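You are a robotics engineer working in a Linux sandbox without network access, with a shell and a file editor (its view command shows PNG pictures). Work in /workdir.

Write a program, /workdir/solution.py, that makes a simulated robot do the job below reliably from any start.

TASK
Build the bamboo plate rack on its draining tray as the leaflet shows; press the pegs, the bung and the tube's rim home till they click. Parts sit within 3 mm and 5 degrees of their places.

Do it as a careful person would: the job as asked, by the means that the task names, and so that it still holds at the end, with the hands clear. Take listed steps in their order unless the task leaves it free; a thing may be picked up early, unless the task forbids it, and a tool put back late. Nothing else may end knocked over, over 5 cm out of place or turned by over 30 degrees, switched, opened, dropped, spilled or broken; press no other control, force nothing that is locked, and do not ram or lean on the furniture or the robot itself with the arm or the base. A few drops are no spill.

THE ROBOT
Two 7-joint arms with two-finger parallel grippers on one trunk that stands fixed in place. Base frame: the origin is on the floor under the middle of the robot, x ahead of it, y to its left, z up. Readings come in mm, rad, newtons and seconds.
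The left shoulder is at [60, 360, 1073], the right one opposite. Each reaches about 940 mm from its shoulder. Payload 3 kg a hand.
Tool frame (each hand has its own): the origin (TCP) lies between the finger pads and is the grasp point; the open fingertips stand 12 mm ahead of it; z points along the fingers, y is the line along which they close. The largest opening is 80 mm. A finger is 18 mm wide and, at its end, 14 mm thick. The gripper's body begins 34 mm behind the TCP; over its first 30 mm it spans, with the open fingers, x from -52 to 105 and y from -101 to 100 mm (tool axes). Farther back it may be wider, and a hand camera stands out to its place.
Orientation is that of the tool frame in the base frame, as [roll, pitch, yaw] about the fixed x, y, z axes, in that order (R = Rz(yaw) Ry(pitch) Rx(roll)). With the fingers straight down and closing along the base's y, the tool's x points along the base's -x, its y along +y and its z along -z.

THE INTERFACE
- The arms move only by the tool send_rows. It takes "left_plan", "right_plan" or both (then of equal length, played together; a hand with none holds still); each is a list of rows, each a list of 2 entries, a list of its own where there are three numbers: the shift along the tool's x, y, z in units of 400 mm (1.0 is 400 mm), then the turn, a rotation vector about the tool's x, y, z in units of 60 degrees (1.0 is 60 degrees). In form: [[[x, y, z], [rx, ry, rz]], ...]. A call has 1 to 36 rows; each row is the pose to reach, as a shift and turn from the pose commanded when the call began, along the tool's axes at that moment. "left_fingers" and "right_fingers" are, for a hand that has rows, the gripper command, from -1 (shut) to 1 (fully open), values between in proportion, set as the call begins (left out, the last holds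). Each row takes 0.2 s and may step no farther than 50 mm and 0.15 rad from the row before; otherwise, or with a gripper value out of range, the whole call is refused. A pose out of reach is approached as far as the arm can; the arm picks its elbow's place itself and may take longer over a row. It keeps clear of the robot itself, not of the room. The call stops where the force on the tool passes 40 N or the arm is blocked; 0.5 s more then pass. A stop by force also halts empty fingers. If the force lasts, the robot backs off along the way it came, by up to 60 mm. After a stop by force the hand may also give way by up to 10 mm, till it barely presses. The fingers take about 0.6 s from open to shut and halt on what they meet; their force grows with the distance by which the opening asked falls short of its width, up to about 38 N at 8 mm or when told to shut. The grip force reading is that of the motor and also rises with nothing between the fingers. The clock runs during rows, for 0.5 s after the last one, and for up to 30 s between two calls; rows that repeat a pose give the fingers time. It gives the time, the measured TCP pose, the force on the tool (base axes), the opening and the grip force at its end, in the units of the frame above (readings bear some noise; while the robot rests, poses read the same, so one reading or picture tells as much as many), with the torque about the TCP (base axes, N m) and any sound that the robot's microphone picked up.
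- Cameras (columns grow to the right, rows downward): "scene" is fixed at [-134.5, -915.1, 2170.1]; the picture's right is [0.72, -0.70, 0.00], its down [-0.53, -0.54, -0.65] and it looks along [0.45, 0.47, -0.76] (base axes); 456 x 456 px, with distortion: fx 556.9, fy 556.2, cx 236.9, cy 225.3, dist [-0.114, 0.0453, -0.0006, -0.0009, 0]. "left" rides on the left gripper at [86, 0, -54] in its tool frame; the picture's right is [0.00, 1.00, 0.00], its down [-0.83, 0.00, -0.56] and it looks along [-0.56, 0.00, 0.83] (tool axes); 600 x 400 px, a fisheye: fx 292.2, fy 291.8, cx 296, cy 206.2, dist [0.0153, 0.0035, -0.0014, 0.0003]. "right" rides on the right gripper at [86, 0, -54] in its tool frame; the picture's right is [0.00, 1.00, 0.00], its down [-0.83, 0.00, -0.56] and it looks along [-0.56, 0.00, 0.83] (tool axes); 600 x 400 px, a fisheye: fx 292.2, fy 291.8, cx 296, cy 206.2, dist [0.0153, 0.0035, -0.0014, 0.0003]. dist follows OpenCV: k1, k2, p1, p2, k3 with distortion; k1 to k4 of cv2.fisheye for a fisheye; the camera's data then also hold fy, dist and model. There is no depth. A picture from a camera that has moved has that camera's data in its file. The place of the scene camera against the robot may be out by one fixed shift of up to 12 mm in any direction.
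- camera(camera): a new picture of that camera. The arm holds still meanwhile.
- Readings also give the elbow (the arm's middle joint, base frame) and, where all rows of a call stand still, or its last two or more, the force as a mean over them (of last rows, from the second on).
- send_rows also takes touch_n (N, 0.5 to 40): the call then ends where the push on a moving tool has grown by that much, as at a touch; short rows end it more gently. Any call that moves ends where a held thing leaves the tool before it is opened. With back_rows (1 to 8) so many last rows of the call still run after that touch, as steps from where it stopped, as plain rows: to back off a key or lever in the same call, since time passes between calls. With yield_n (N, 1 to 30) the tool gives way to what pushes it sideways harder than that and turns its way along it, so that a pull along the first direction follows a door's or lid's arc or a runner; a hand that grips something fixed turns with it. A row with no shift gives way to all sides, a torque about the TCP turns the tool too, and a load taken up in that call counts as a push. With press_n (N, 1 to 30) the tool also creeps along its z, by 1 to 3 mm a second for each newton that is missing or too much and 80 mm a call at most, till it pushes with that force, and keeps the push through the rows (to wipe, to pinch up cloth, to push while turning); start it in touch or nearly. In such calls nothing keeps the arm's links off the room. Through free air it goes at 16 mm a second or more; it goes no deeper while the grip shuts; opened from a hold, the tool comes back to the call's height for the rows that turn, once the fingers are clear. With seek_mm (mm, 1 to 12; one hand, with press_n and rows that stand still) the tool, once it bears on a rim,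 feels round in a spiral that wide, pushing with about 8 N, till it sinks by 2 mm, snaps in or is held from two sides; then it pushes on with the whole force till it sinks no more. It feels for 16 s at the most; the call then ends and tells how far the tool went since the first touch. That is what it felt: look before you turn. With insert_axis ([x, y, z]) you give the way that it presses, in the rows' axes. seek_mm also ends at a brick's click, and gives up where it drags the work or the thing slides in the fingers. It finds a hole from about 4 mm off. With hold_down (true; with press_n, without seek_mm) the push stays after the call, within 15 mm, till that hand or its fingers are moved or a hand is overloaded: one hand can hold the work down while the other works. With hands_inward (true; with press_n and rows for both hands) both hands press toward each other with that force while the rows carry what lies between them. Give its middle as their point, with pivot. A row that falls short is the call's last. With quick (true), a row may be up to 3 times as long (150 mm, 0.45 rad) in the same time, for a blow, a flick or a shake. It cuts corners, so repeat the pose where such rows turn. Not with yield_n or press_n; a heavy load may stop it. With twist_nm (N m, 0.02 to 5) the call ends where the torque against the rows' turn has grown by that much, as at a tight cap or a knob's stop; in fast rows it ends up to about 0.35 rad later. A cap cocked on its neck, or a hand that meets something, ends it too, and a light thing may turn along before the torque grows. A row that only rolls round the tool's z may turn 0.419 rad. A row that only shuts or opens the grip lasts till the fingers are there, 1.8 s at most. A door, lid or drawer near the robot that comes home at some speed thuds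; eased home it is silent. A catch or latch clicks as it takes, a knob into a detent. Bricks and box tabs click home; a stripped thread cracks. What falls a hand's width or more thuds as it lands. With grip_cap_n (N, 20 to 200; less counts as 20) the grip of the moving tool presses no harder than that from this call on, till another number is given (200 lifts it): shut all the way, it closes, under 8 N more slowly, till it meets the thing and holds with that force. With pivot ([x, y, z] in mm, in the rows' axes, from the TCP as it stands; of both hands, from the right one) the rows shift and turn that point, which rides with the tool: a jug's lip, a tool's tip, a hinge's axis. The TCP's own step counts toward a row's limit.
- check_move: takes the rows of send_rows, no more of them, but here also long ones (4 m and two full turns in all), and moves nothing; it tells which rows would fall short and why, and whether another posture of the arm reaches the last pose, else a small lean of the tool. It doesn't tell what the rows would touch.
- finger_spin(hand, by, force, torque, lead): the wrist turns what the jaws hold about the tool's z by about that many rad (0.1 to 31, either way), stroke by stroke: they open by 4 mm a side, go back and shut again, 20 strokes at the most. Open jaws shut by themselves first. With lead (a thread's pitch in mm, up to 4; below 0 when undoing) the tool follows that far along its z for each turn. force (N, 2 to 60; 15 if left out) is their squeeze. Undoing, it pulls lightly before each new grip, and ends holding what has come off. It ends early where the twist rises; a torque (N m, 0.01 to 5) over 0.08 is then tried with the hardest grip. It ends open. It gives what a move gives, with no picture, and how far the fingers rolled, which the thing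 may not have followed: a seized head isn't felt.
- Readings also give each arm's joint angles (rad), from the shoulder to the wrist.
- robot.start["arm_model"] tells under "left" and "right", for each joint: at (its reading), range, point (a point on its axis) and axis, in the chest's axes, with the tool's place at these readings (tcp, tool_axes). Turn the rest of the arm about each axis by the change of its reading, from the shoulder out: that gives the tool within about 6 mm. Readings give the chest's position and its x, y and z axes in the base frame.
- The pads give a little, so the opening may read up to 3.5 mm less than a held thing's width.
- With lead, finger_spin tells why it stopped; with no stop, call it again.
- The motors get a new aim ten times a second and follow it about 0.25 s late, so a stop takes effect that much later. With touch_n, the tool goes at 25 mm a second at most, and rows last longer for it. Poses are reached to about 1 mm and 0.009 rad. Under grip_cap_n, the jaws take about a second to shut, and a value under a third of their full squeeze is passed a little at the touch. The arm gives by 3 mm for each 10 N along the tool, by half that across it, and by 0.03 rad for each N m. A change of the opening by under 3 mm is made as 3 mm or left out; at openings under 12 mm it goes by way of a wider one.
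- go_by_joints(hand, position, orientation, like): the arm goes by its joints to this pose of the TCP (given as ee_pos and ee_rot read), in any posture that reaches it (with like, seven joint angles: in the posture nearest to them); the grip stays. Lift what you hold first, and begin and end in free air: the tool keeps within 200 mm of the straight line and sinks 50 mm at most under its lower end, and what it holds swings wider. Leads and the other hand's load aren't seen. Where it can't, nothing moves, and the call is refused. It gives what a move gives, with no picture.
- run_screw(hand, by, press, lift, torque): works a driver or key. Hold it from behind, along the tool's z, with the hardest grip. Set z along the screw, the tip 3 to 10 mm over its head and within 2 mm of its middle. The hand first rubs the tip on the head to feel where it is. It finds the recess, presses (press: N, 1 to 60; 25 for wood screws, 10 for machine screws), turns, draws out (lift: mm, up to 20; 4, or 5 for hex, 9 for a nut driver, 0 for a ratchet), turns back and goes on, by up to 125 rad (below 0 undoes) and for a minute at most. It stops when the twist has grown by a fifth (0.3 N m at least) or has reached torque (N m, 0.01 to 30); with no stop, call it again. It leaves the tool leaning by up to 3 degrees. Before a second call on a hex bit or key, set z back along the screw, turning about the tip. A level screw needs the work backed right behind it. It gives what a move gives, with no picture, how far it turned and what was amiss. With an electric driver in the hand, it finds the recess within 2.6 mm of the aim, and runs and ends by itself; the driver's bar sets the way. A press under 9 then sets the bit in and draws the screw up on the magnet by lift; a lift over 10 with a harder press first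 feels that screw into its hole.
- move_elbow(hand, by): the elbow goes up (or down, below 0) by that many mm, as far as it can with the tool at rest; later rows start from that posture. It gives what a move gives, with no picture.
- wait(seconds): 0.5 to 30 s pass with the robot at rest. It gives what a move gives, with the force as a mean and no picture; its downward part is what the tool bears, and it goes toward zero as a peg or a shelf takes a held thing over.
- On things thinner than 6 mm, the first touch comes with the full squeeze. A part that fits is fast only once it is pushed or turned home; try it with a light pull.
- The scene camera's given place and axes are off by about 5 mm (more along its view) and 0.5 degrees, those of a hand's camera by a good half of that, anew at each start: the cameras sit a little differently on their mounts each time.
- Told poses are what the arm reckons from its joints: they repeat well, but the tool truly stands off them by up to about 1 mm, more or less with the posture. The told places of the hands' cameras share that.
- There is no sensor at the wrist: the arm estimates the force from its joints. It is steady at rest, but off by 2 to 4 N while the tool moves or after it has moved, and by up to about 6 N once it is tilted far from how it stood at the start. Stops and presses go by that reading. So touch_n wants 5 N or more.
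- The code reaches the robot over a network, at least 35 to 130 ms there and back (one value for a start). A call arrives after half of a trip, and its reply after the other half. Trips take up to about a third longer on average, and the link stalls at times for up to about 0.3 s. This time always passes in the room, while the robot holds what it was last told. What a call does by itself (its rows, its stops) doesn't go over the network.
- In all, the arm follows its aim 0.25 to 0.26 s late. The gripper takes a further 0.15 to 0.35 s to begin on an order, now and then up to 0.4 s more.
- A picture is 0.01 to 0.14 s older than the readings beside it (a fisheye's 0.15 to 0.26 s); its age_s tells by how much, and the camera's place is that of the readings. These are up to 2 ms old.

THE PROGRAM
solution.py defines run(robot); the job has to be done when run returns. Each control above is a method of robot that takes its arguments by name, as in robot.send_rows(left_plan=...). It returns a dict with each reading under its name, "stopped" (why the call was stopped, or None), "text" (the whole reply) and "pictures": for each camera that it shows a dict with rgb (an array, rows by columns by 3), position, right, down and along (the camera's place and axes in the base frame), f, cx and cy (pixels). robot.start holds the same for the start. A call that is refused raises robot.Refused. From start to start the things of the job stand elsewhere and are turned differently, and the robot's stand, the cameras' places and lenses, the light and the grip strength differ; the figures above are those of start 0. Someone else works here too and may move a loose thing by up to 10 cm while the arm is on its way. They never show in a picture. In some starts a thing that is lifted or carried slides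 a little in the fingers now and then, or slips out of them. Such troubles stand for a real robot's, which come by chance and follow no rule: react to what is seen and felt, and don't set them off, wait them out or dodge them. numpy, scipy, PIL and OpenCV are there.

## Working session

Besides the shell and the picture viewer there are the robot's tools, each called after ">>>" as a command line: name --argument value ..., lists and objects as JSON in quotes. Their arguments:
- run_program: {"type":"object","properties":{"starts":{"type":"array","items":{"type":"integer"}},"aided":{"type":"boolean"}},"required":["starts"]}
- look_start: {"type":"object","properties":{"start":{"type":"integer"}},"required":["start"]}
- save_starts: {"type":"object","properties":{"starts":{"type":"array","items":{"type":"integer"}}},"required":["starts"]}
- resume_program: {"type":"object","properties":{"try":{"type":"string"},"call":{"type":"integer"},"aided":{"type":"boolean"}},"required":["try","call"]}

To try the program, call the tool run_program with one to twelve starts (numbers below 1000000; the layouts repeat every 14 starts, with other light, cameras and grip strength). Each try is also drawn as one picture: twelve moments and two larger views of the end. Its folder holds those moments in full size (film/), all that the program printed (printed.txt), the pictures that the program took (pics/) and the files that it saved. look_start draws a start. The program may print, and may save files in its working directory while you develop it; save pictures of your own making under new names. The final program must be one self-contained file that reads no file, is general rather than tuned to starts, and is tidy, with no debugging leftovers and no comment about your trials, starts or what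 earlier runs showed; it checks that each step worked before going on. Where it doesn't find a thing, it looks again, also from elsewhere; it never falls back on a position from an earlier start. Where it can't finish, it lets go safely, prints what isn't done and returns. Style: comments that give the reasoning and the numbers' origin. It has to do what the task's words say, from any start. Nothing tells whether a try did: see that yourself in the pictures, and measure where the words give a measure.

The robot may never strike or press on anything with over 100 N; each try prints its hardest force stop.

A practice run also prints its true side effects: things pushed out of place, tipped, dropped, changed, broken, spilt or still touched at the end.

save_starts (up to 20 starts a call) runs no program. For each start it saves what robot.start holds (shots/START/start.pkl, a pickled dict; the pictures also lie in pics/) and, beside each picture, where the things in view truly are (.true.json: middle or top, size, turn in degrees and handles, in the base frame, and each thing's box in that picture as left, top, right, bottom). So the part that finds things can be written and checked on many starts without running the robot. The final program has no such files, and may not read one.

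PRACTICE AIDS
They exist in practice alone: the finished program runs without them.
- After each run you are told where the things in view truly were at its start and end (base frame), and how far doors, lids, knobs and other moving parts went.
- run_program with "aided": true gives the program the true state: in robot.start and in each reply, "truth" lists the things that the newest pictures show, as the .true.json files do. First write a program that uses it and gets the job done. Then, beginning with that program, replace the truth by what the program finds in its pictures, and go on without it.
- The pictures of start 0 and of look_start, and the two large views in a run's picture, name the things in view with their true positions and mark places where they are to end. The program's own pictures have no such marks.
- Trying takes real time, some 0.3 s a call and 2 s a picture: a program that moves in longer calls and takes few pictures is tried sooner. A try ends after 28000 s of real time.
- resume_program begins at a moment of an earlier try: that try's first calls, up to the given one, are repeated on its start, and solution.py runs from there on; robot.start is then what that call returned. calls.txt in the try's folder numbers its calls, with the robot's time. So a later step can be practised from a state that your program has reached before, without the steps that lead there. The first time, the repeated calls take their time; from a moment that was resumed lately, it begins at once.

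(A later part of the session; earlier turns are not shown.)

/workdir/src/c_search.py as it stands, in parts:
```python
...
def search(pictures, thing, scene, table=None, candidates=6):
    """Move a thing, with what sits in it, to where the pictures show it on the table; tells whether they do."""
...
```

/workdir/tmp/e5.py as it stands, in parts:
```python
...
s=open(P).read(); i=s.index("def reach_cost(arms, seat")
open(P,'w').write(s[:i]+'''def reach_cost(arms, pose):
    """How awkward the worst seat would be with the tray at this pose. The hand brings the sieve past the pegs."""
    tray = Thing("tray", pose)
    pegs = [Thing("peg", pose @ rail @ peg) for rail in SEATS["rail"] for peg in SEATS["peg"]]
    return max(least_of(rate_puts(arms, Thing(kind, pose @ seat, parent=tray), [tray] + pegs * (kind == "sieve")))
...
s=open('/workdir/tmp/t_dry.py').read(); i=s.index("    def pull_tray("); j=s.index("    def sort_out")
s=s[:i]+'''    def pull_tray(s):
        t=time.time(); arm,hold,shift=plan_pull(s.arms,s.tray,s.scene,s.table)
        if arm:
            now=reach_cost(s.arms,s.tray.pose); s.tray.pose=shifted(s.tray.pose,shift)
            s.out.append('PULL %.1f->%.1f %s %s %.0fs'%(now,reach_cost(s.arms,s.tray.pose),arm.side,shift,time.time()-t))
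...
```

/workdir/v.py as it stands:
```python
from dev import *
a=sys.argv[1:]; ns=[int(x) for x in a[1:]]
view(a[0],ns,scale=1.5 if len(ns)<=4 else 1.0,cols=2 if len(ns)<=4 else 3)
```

View /workdir/tmp/a.png

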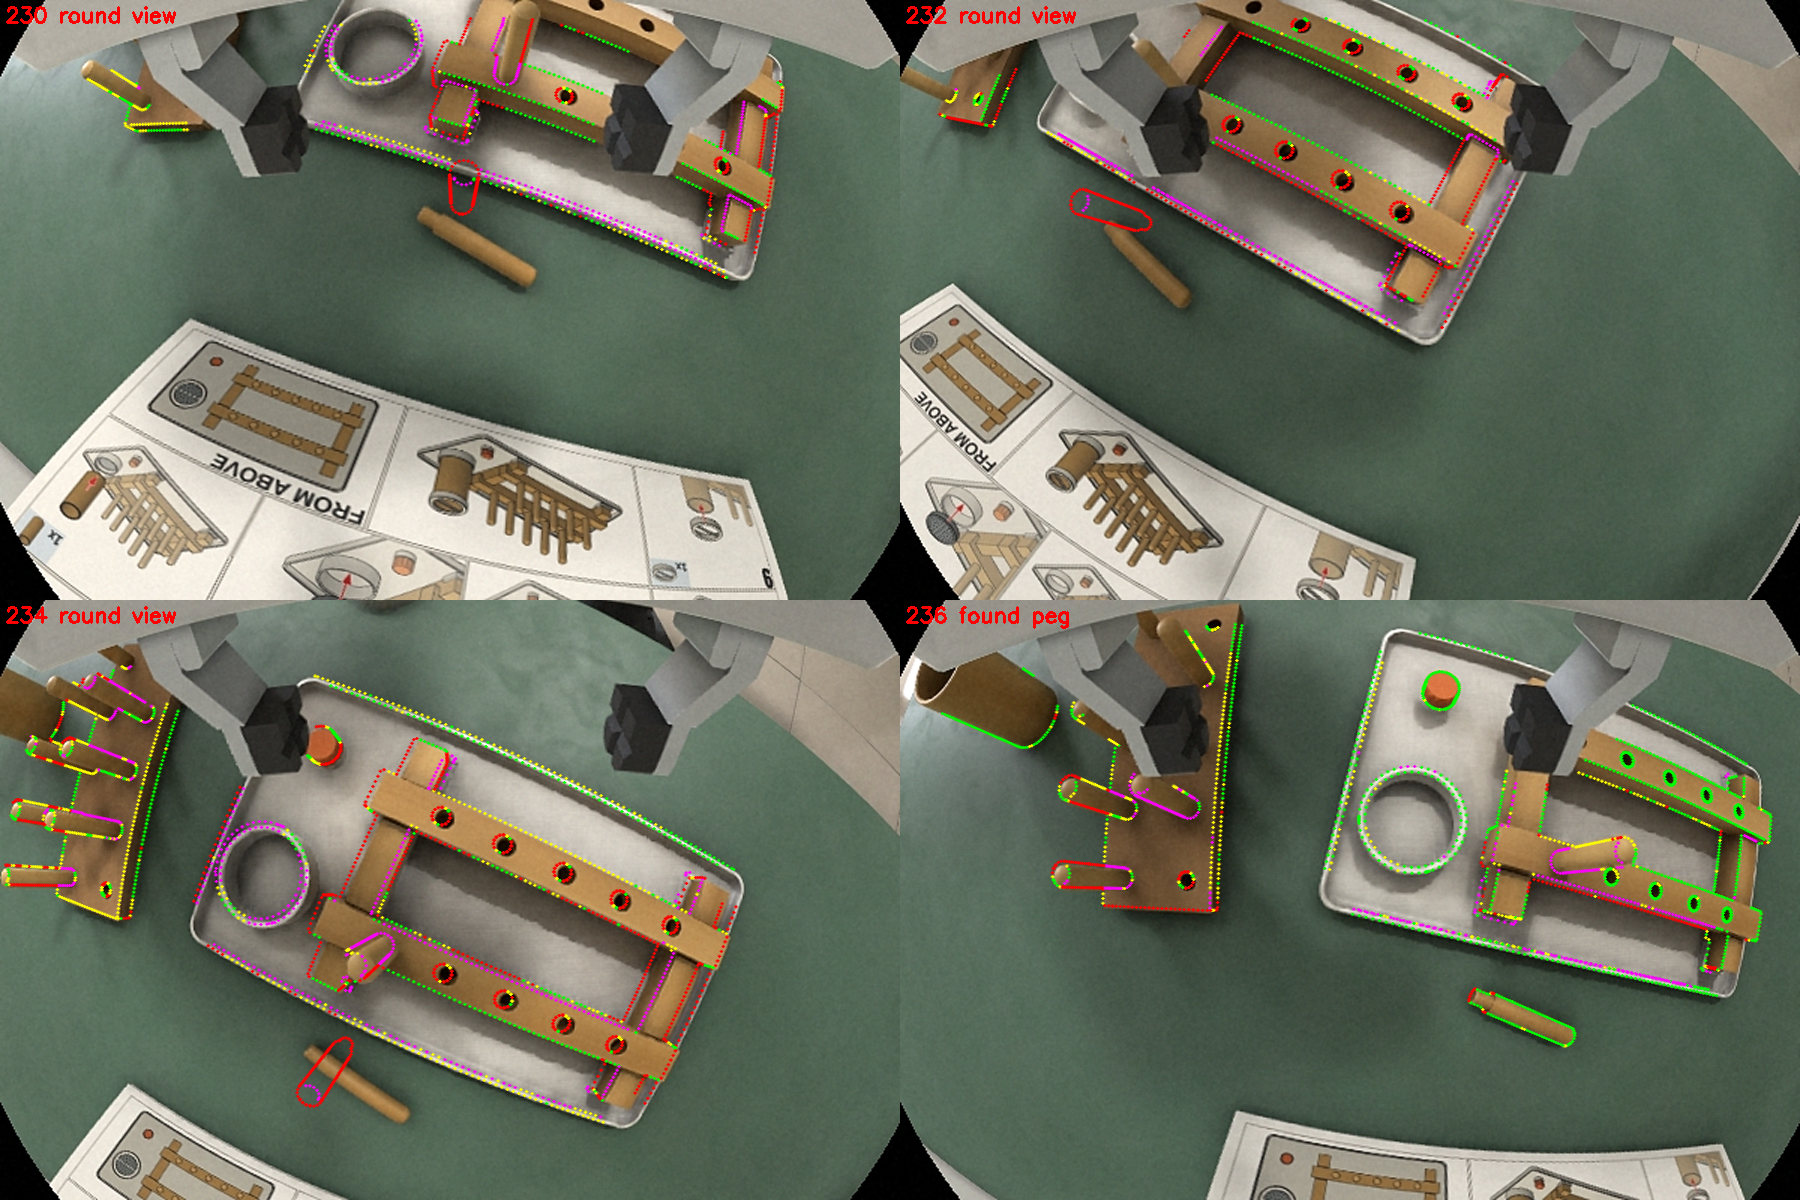

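```bash
cd /workdir; cat > tmp/t_slips2.py <<'EOF'
import glob,re,collections,sys,numpy as np
seen=set()
def vec(s): return np.array([float(x) for x in s.strip('[]').split()])
for f in sorted(glob.glob('runs/0[2-9]*/log.txt')):
    st=int(re.search(r'start(\d+)',f).group(1))
    L=open(f).read().splitlines()
    for i,l in enumerate(L):
        if l.startswith('SLIPPED '+sys.argv[1]):
            calls=[m for m in L[:i] if m.startswith('   #')]
            p=vec(re.search(r' p(\[.*?\])',calls[-1]).group(1)); q=vec(re.search(r' p(\[.*?\])',calls[-2]).group(1))
            nx=[m for m in L[i:i+120] if m.startswith('found '+sys.argv[1]) and 'False' not in m][:1]
            if (st,tuple(p.round(-1))) in seen: continue
            seen.add((st,tuple(p.round(-1))))
            e=[vec(x) for x in re.findall(r'\[.*?\]',nx[0])] if nx else None
            row=re.search(r'n(\d+) .*row (\d+)',calls[-1])
            print(f.split('/')[1],'at',p.round(),'came',(p-q).round(),row and row.groups(),'went',e and ((e[0]-p)[:2].round(),e[0][2].round(),abs(e[1][2]).round(1)))
EOF
python3 tmp/t_slips2.py peg
```

```text
030_start14 at [ 751. -247.  850.] came [0. 0. 0.] None went (array([-56., -13.]), np.float64(746.0), np.float64(0.0))
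030_start17 at [ 733. -284.  912.] came [0. 0. 0.] None went (array([ 0., 71.]), np.float64(758.0), np.float64(0.2))
030_start17 at [ 768. -242.  840.] came [0. 0. 0.] None went (array([ 33., -26.]), np.float64(750.0), np.float64(0.0))
030_start19 at [ 596. -103.  841.] came [0. 0. 0.] None went (array([20., -7.]), np.float64(759.0), np.float64(0.2))
032_start16 at [ 748. -209.  848.] came [0. 0. 0.] None went (array([-15.,  35.]), np.float64(750.0), np.float64(0.0))
032_start24 at [ 769. -215.  844.] came [0. 0. 0.] None went (array([ -2., -19.]), np.float64(783.0), np.float64(1.0))
032_start26 at [695.  -7. 837.] came [-63. 241.  31.] ('20', '18') went (array([ 10., -38.]), np.float64(779.0), np.float64(1.0))
039_start49 at [ 671. -195.  824.] came [-69. 221.  18.] ('20', '19') went (array([ -2., -13.]), np.float64(746.0), np.float64(0.0))
048_start82 at [ 738. -172.  849.] came [-17.  76.  43.] ('20', '10') went (array([  7., -32.]), np.float64(794.0), np.float64(1.0))
050_start103 at [ 770. -156.  851.] came [-65.  99.  44.] ('20', '12') went (array([28.,  8.]), np.float64(746.0), np.float64(0.0))
051_start111 at [865. -35. 849.] came [  8. 209.  40.] ('20', '19') went (array([20., 17.]), np.float64(746.0), np.float64(0.0))
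051_start115 at [ 638. -202.  837.] came [-11.  71.  29.] ('20', '10') went (array([ 238., -238.]), np.float64(829.0), np.float64(1.0))
```

```bash
cd /workdir; grep -A16 "SLIPPED peg" runs/051_start115/log.txt | sed 's/  */ /g' | cut -c1-170; ./py v.py 051_start115 198 200 202 204;  ./py -c "
import cv2; im=cv2.imread('tmp/a.png'); cv2.imwrite('tmp/a.png',cv2.resize(im,None,fx=.75,fy=.75,interpolation=cv2.INTER_AREA))"
```

```text
SLIPPED peg [ 637.96 -202.41 779.26]
TROUBLE the peg slipped out of the fingers
 #195 t484.7 send r n4 p[ 637.8 -202. 882.2] F[-0.3 0. 0.1] q3=-0.05 gap0.0 heard: thud
 #196 t490.1 send r n20 {'fingers': 1.0} p[ 648.1 -202.2 910.1] F[ 1.7 -0.4 -0.3] q3=-0.09 gap79.6 
 #197 t490.8 send r n1 {'fingers': 1.0} p[ 648.2 -202.4 910. ] F[ 1.7 -0.4 -0.3] q3=-0.09 gap79.6 
round view pic198
 #199 t493.1 send r n8 {'fingers': 1.0} p[567.9 -82.7 909.9] F[ 2. -0.5 -0.4] q3=-0.21 gap79.6 
round view pic200
 #201 t495.3 send r n8 {'fingers': 1.0} p[ 506.3 -192.2 910.3] F[ 0.7 -0.8 0.8] q3=-0.70 gap79.6 
round view pic202
 #203 t497.6 send r n8 {'fingers': 1.0} p[ 567.8 -322.7 909.7] F[ 1.7 -0.2 -1.1] q3=-0.65 gap79.6 
round view pic204
 fits tray ((0.97 1740.46))
refit tray True ([-2.76 -0.71 0. ] [-0. -0. 0.04]) pic204
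 fits holder ((0.95 734.03))
refit holder True ([ 0.23 1.02 -0. ] [ 0. -0. 0.08]) pic204
 trace peg 0.36 [ 770.45 -332.62 775.26] [-0.45 0.66 0.6 ]
```

View /workdir/tmp/a.png

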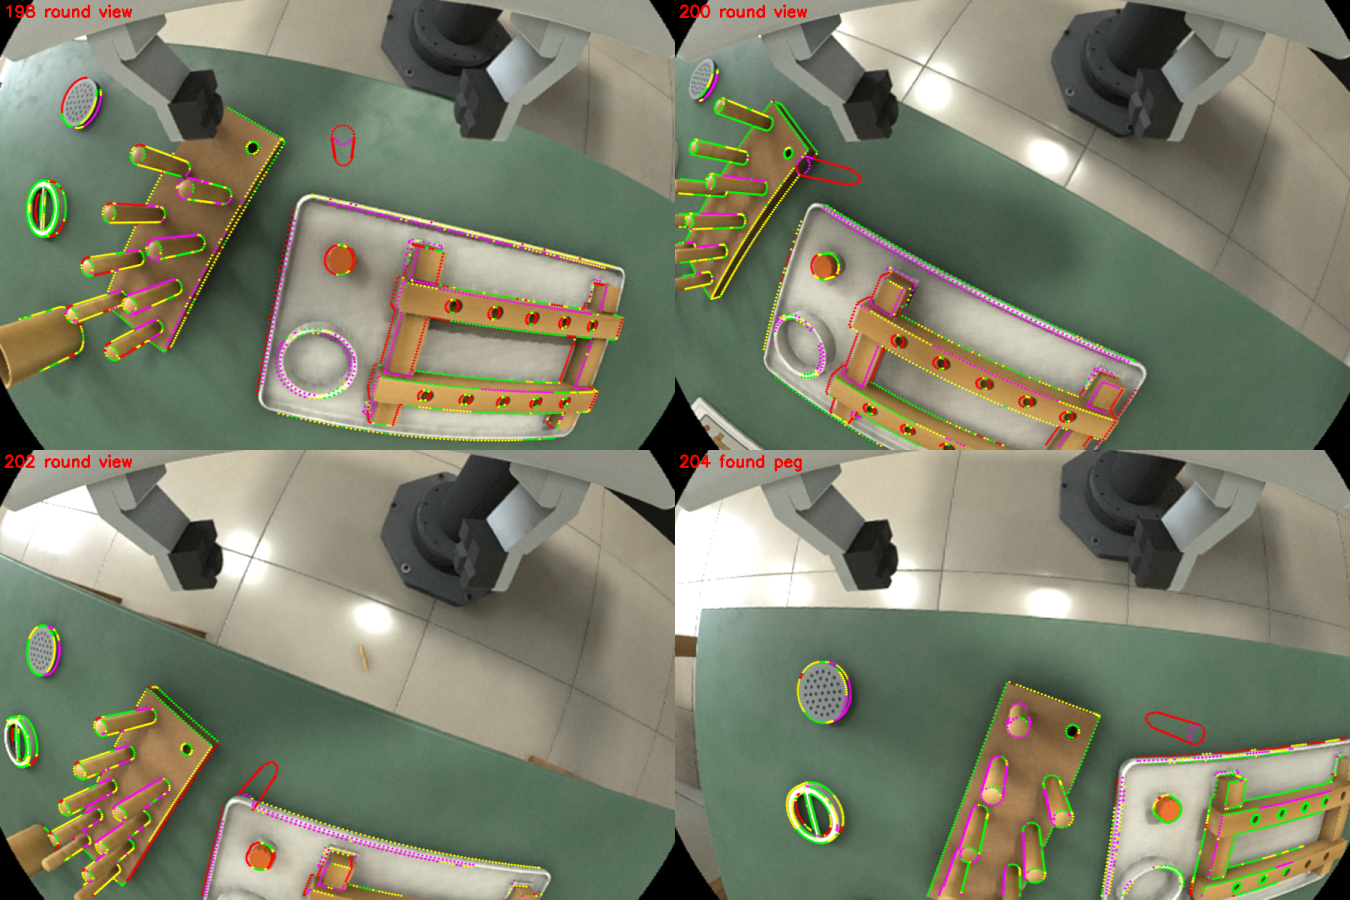

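```bash
cd /workdir && wc -l src/*.py && cp -r src old/src13 && grep -n "def \|^class " src/*.py | cut -c1-130
```

```text
   377 src/a_shapes.py
   309 src/b_vision.py
   172 src/c_search.py
   173 src/c_trace.py
   198 src/d_arm.py
   426 src/e_plan.py
   723 src/f_job.py
  2378 total
src/a_shapes.py:27:def pose_of(position=(0, 0, 0), yaw=0.0, pitch=0.0, roll=0.0):
src/a_shapes.py:34:def inverse(pose):
src/a_shapes.py:41:def apply(pose, points):
src/a_shapes.py:45:def shifted(pose, by):
src/a_shapes.py:51:def raised(pose, by):
src/a_shapes.py:55:def from_twist(twist):
src/a_shapes.py:63:def to_twist(pose):
src/a_shapes.py:67:def turned(pose, turn, about):
src/a_shapes.py:72:def yaw_of(pose):
src/a_shapes.py:76:def apply_all(poses, points):
src/a_shapes.py:81:def wrapped(angle, period=360.0):
src/a_shapes.py:85:def unit(vectors):
src/a_shapes.py:109:def box(xs, ys, zs, top=UNKNOWN, side=UNKNOWN):
src/a_shapes.py:114:def cylinder(radius, zs, top, side, at=(0, 0), bore=0.0):
src/a_shapes.py:119:def both(half):
src/a_shapes.py:123:def spaced(length, step):
src/a_shapes.py:129:class Shape:
src/a_shapes.py:132:    def __init__(self, solids, step=3.0):
src/a_shapes.py:155:    def edges_from(self, eye):
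src/a_shapes.py:200:def hole_at(at, radius, z):
src/a_shapes.py:204:def tray_shape():
src/a_shapes.py:221:def leaflet_shape():
src/a_shapes.py:255:class Thing:
src/a_shapes.py:258:    def __init__(self, kind, pose, shape=None, parent=None):
src/a_shapes.py:263:    def base(self):
src/a_shapes.py:267:    def pose(self):
src/a_shapes.py:271:    def pose(self, pose):
src/a_shapes.py:275:    def middle(self):
src/a_shapes.py:279:    def points(self):
src/a_shapes.py:282:    def attach(self, parent):
src/a_shapes.py:286:    def lineage(self):
src/a_shapes.py:291:def rested(kind, pose, on=TABLE_Z):
src/a_shapes.py:296:def solids_of(things):
src/a_shapes.py:306:def slab(start, step, half):
src/a_shapes.py:313:def pipe(start, step, radius):
src/a_shapes.py:322:def cast(eye, rays, solids):
src/a_shapes.py:348:def distance_to(thing, points):
src/a_shapes.py:367:def clearance(points, radii, things, enough=30.0):
src/b_vision.py:8:def finger_shape(gap):
src/b_vision.py:19:class Mount:
src/b_vision.py:22:    def __init__(self):
src/b_vision.py:26:class Picture:
src/b_vision.py:29:    def __init__(self, data, tool, gap, mount):
src/b_vision.py:46:    def pose(self):
src/b_vision.py:50:    def eye(self):
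src/b_vision.py:53:    def foreseen(self, tool):
src/b_vision.py:59:    def spread(self, angle):
src/b_vision.py:63:    def project(self, points):
src/b_vision.py:69:    def rays(self, pixels):
src/b_vision.py:78:    def shows(self, pixels, margin=3):
src/b_vision.py:86:def sample(image, pixels):
src/b_vision.py:96:def in_line(eye, first, second):
src/b_vision.py:104:def expected_edges(picture, thing, scene):
src/b_vision.py:137:def find_edges(picture, edges, reach):
src/b_vision.py:144:    def profile(image, offsets):
src/b_vision.py:176:class Unknown:
src/b_vision.py:179:    def __init__(self, owner, shifts, turns, frame):
src/b_vision.py:185:    def move(self, step):
src/b_vision.py:189:    def undo(self):
src/b_vision.py:192:    def slopes(self, points, normals, base):
src/b_vision.py:199:def lying_flat(thing, shift=20.0, turn=10.0, height=0.01, lean=0.01):
src/b_vision.py:204:def pinched(thing, tool, turns=(0.7, 1.0, 0.7)):
src/b_vision.py:209:def swaying(picture):
src/b_vision.py:217:def edge_planes(picture, points, rays, tangents):
src/b_vision.py:223:def fit(pictures, unknowns, scene, reaches=(10, 5, 3, 2.5)):
src/b_vision.py:265:def agreement(pictures, thing, scene, within=1.3, plain_only=True):
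src/b_vision.py:277:def doubt(picture, unknown, scene, point):
src/b_vision.py:294:def best_fit(pictures, thing, scene, guesses, enough=np.inf, **judging):
src/c_search.py:11:def ramp(values, zero, one):
src/c_search.py:15:def colour_masks(picture):
src/c_search.py:38:def top_view(pictures, colour, height, area):
src/c_search.py:53:def match(view, within, around, yaw):
src/c_search.py:63:def best_places(view, within, around, yaws, area, count):
src/c_search.py:75:def flat_grid(half_x, half_y):
src/c_search.py:79:def outline_points(thing):
src/c_search.py:87:def find_table(pictures):
src/c_search.py:93:def inside(outline, points):
src/c_search.py:100:def find_leaflet(pictures):
src/c_search.py:117:def nearest_pictures(pictures, thing, count=3):
src/c_search.py:123:def is_gone(picture, thing, scene):
src/c_search.py:132:def footprint(thing):
src/c_search.py:136:def overlaps(thing, scene, depth=3.0):
src/c_search.py:143:def search(pictures, thing, scene, table=None, candidates=6):
src/c_trace.py:13:def evidence(picture, colour, scene, table):
src/c_trace.py:32:class Trace:
src/c_trace.py:35:    def __init__(self, pictures, kind, scene, table, area):
src/c_trace.py:55:    def scores(self, middles, turns):
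src/c_trace.py:61:    def take_best(self, count=3000):
src/c_trace.py:85:def ends_of(kind):
src/c_trace.py:90:def end_over_end(kind, angle=180):
src/c_trace.py:94:def vote_on_top(picture, sieve, scene):
src/c_trace.py:109:def seems_upended(pictures, part, scene, before):
src/c_trace.py:116:def alike_poses(kind, pose):
src/c_trace.py:136:def squared(thing):
src/c_trace.py:145:def locate(pictures, part, scene, table, centre):
src/c_trace.py:147:    def free():
src/c_trace.py:150:    def level():
src/d_arm.py:15:class Trouble(Exception):
src/d_arm.py:18:    def __init__(self, what, thing=None):
src/d_arm.py:23:def tool_pose(position, yaw, tilt=0.0, roll=0.0):
src/d_arm.py:29:def hand_points(gap, play=0.0):
src/d_arm.py:31:    def block(xs, ys, zs, step):
src/d_arm.py:49:class Arm:
src/d_arm.py:50:    def __init__(self, link, side):
src/d_arm.py:60:    def reading(self, name):
src/d_arm.py:64:    def tool(self):
src/d_arm.py:71:    def gap(self):
src/d_arm.py:75:    def trying(self, tool):
src/d_arm.py:81:    def posture(self, tools):
src/d_arm.py:104:    def heading(self, point):
src/d_arm.py:108:    def angles(self, tool):
src/d_arm.py:115:    def within_reach(self, tool, spare=12.0):
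src/d_arm.py:125:    def line(self, start, end, step=40.0):
src/d_arm.py:132:    def through(self, poses, step):
src/d_arm.py:135:    def rows(self, way):
src/d_arm.py:140:    def follow(self, way, opening=None, settle=0, **options):
src/d_arm.py:161:    def set_fingers(self, opening):
src/d_arm.py:165:    def twisted(self):
src/d_arm.py:170:    def untwist(self, tool):
src/d_arm.py:177:    def picture(self):
src/d_arm.py:183:class Link:
src/d_arm.py:186:    def __init__(self, robot):
src/d_arm.py:190:    def call(self, name, **arguments):
src/e_plan.py:32:def cheapest(plans):
src/e_plan.py:36:def shortfall(value, least, wish):
src/e_plan.py:41:def hand_for(kind, width=None):
src/e_plan.py:46:def rate_hand(tools, hand, scene):
src/e_plan.py:60:def rate(arm, tools, hand, scene):
src/e_plan.py:77:def rate_own_room(kind, holds, wish):
src/e_plan.py:83:def resting_places(kind, posture, yaws, scene, table):
src/e_plan.py:97:def tip_depth(tilt):
src/e_plan.py:103:def holds_of(kind):
src/e_plan.py:114:def rolls_of(kind):
src/e_plan.py:125:def rate_holds(arm, kind, pose, holds, scene):
src/e_plan.py:133:def rate_picks(arms, kind, pose, scene):
src/e_plan.py:140:def release_pose(goal):
src/e_plan.py:144:def rate_puts(arms, goal, scene):
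src/e_plan.py:149:def least_of(rated):
src/e_plan.py:153:def combine(part, picks, goal, puts):
src/e_plan.py:167:def plan_move(arms, part, seat, scene, table):
src/e_plan.py:198:def turns_to_go(kind, pose):
src/e_plan.py:205:def laid(kind, closing):
src/e_plan.py:213:def closings_of(part):
src/e_plan.py:223:def pinches(kind, closing, width, pose):
src/e_plan.py:246:def postures_of(kind, closing):
src/e_plan.py:259:def turns_of(part):
src/e_plan.py:280:def find_rest(arms, plan, part, scene, table):
src/e_plan.py:300:def plan_turn(arms, part, scene, table):
src/e_plan.py:317:def plan_aside(arms, part, scene, table):
src/e_plan.py:326:def plan_step(arms, part, seat, scene, table):
src/e_plan.py:337:def pressing_on(spot):
src/e_plan.py:345:def plan_push(arms, seat, offsets, opening, scene):
src/e_plan.py:359:def plan_drag(arms, part, scene, table):
src/e_plan.py:390:def wall_holds():
src/e_plan.py:398:def reach_cost(arms, pose):
src/e_plan.py:406:def plan_pull(arms, tray, origin, scene, table):
src/f_job.py:14:def note(*words):
src/f_job.py:18:def miss_of(pose, goal):
src/f_job.py:24:def strays_by(part, seat):
src/f_job.py:29:def approach_height(kind):
src/f_job.py:33:def sounding_offset(seat):
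src/f_job.py:38:class Job:
src/f_job.py:39:    def __init__(self, robot):
src/f_job.py:52:    def all_but(self, *things):
src/f_job.py:57:    def room_on(self, arm, way):
src/f_job.py:67:    def cleared(self, arm, way):
src/f_job.py:78:    def carrying_way(self, arm, start, goal):
src/f_job.py:95:    def engage(self, arm):
src/f_job.py:101:    def travel(self, arm, goal, opening=None):
src/f_job.py:121:    def feel(self, arm, way, **options):
src/f_job.py:132:    def go(self, arm, way, **options):
src/f_job.py:142:    def seek(self, arm, width):
src/f_job.py:146:    def rise(self, arm, by, step=23):
src/f_job.py:149:    def park(self, arm):
src/f_job.py:163:    def view_from(self, arm, view):
src/f_job.py:171:    def overview(self, shift, close_up):
src/f_job.py:178:    def survey(self):
src/f_job.py:189:    def take_stock(self, pictures):
src/f_job.py:212:    def calibrate(self, pictures, reaches):
src/f_job.py:217:    def refit(self, pictures, thing):
src/f_job.py:233:    def still_there(self, arm, thing):
src/f_job.py:242:    def look_round(self, centre):
src/f_job.py:253:    def find_in(self, pictures, thing, centre):
src/f_job.py:265:    def find_again(self, thing):
src/f_job.py:294:    def refit_load(self, picture):
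src/f_job.py:314:    def sight(self, picture, seat):
src/f_job.py:325:    def looks_seated(self, arm, part):
src/f_job.py:340:    def grasp(self, arm, tool, width):
src/f_job.py:351:    def take(self, part, plan):
src/f_job.py:363:    def tool_for(self, plan, height, askew=0.0):
src/f_job.py:367:    def height_over(self, plan):
src/f_job.py:370:    def let_go(self, plan):
src/f_job.py:377:    def set_down(self, plan):
src/f_job.py:388:    def viewpoint(self, plan):
src/f_job.py:405:    def take_aim(self, plan):
src/f_job.py:429:    def tap(self, plan, offset):
src/f_job.py:440:    def has_slid(self, above):
src/f_job.py:447:    def probe(self, plan, taps, leeway):
src/f_job.py:467:    def insert(self, plan):
src/f_job.py:475:    def press(self, arm, part, home, forces, slack):
src/f_job.py:491:    def push(self, part, seat, forces, offsets=(0,)):
src/f_job.py:506:    def feels_seated(self, part, seat):
src/f_job.py:511:    def drag(self, part):
src/f_job.py:523:    def pull_tray(self):
src/f_job.py:538:    def empty_hand(self):
src/f_job.py:553:    def put_in(self, plan):
src/f_job.py:572:    def sort_out(self, doubtful, seat):
src/f_job.py:586:    def install(self, seat, parts):
src/f_job.py:629:    def loose(self, kind):
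src/f_job.py:632:    def mount(self, kind, base, yaw=0.0):
src/f_job.py:640:    def fill(self, rail):
src/f_job.py:668:    def set_up_tube(self):
src/f_job.py:684:    def build(self):
src/f_job.py:693:    def withdraw(self):
src/f_job.py:708:def run(robot):
```

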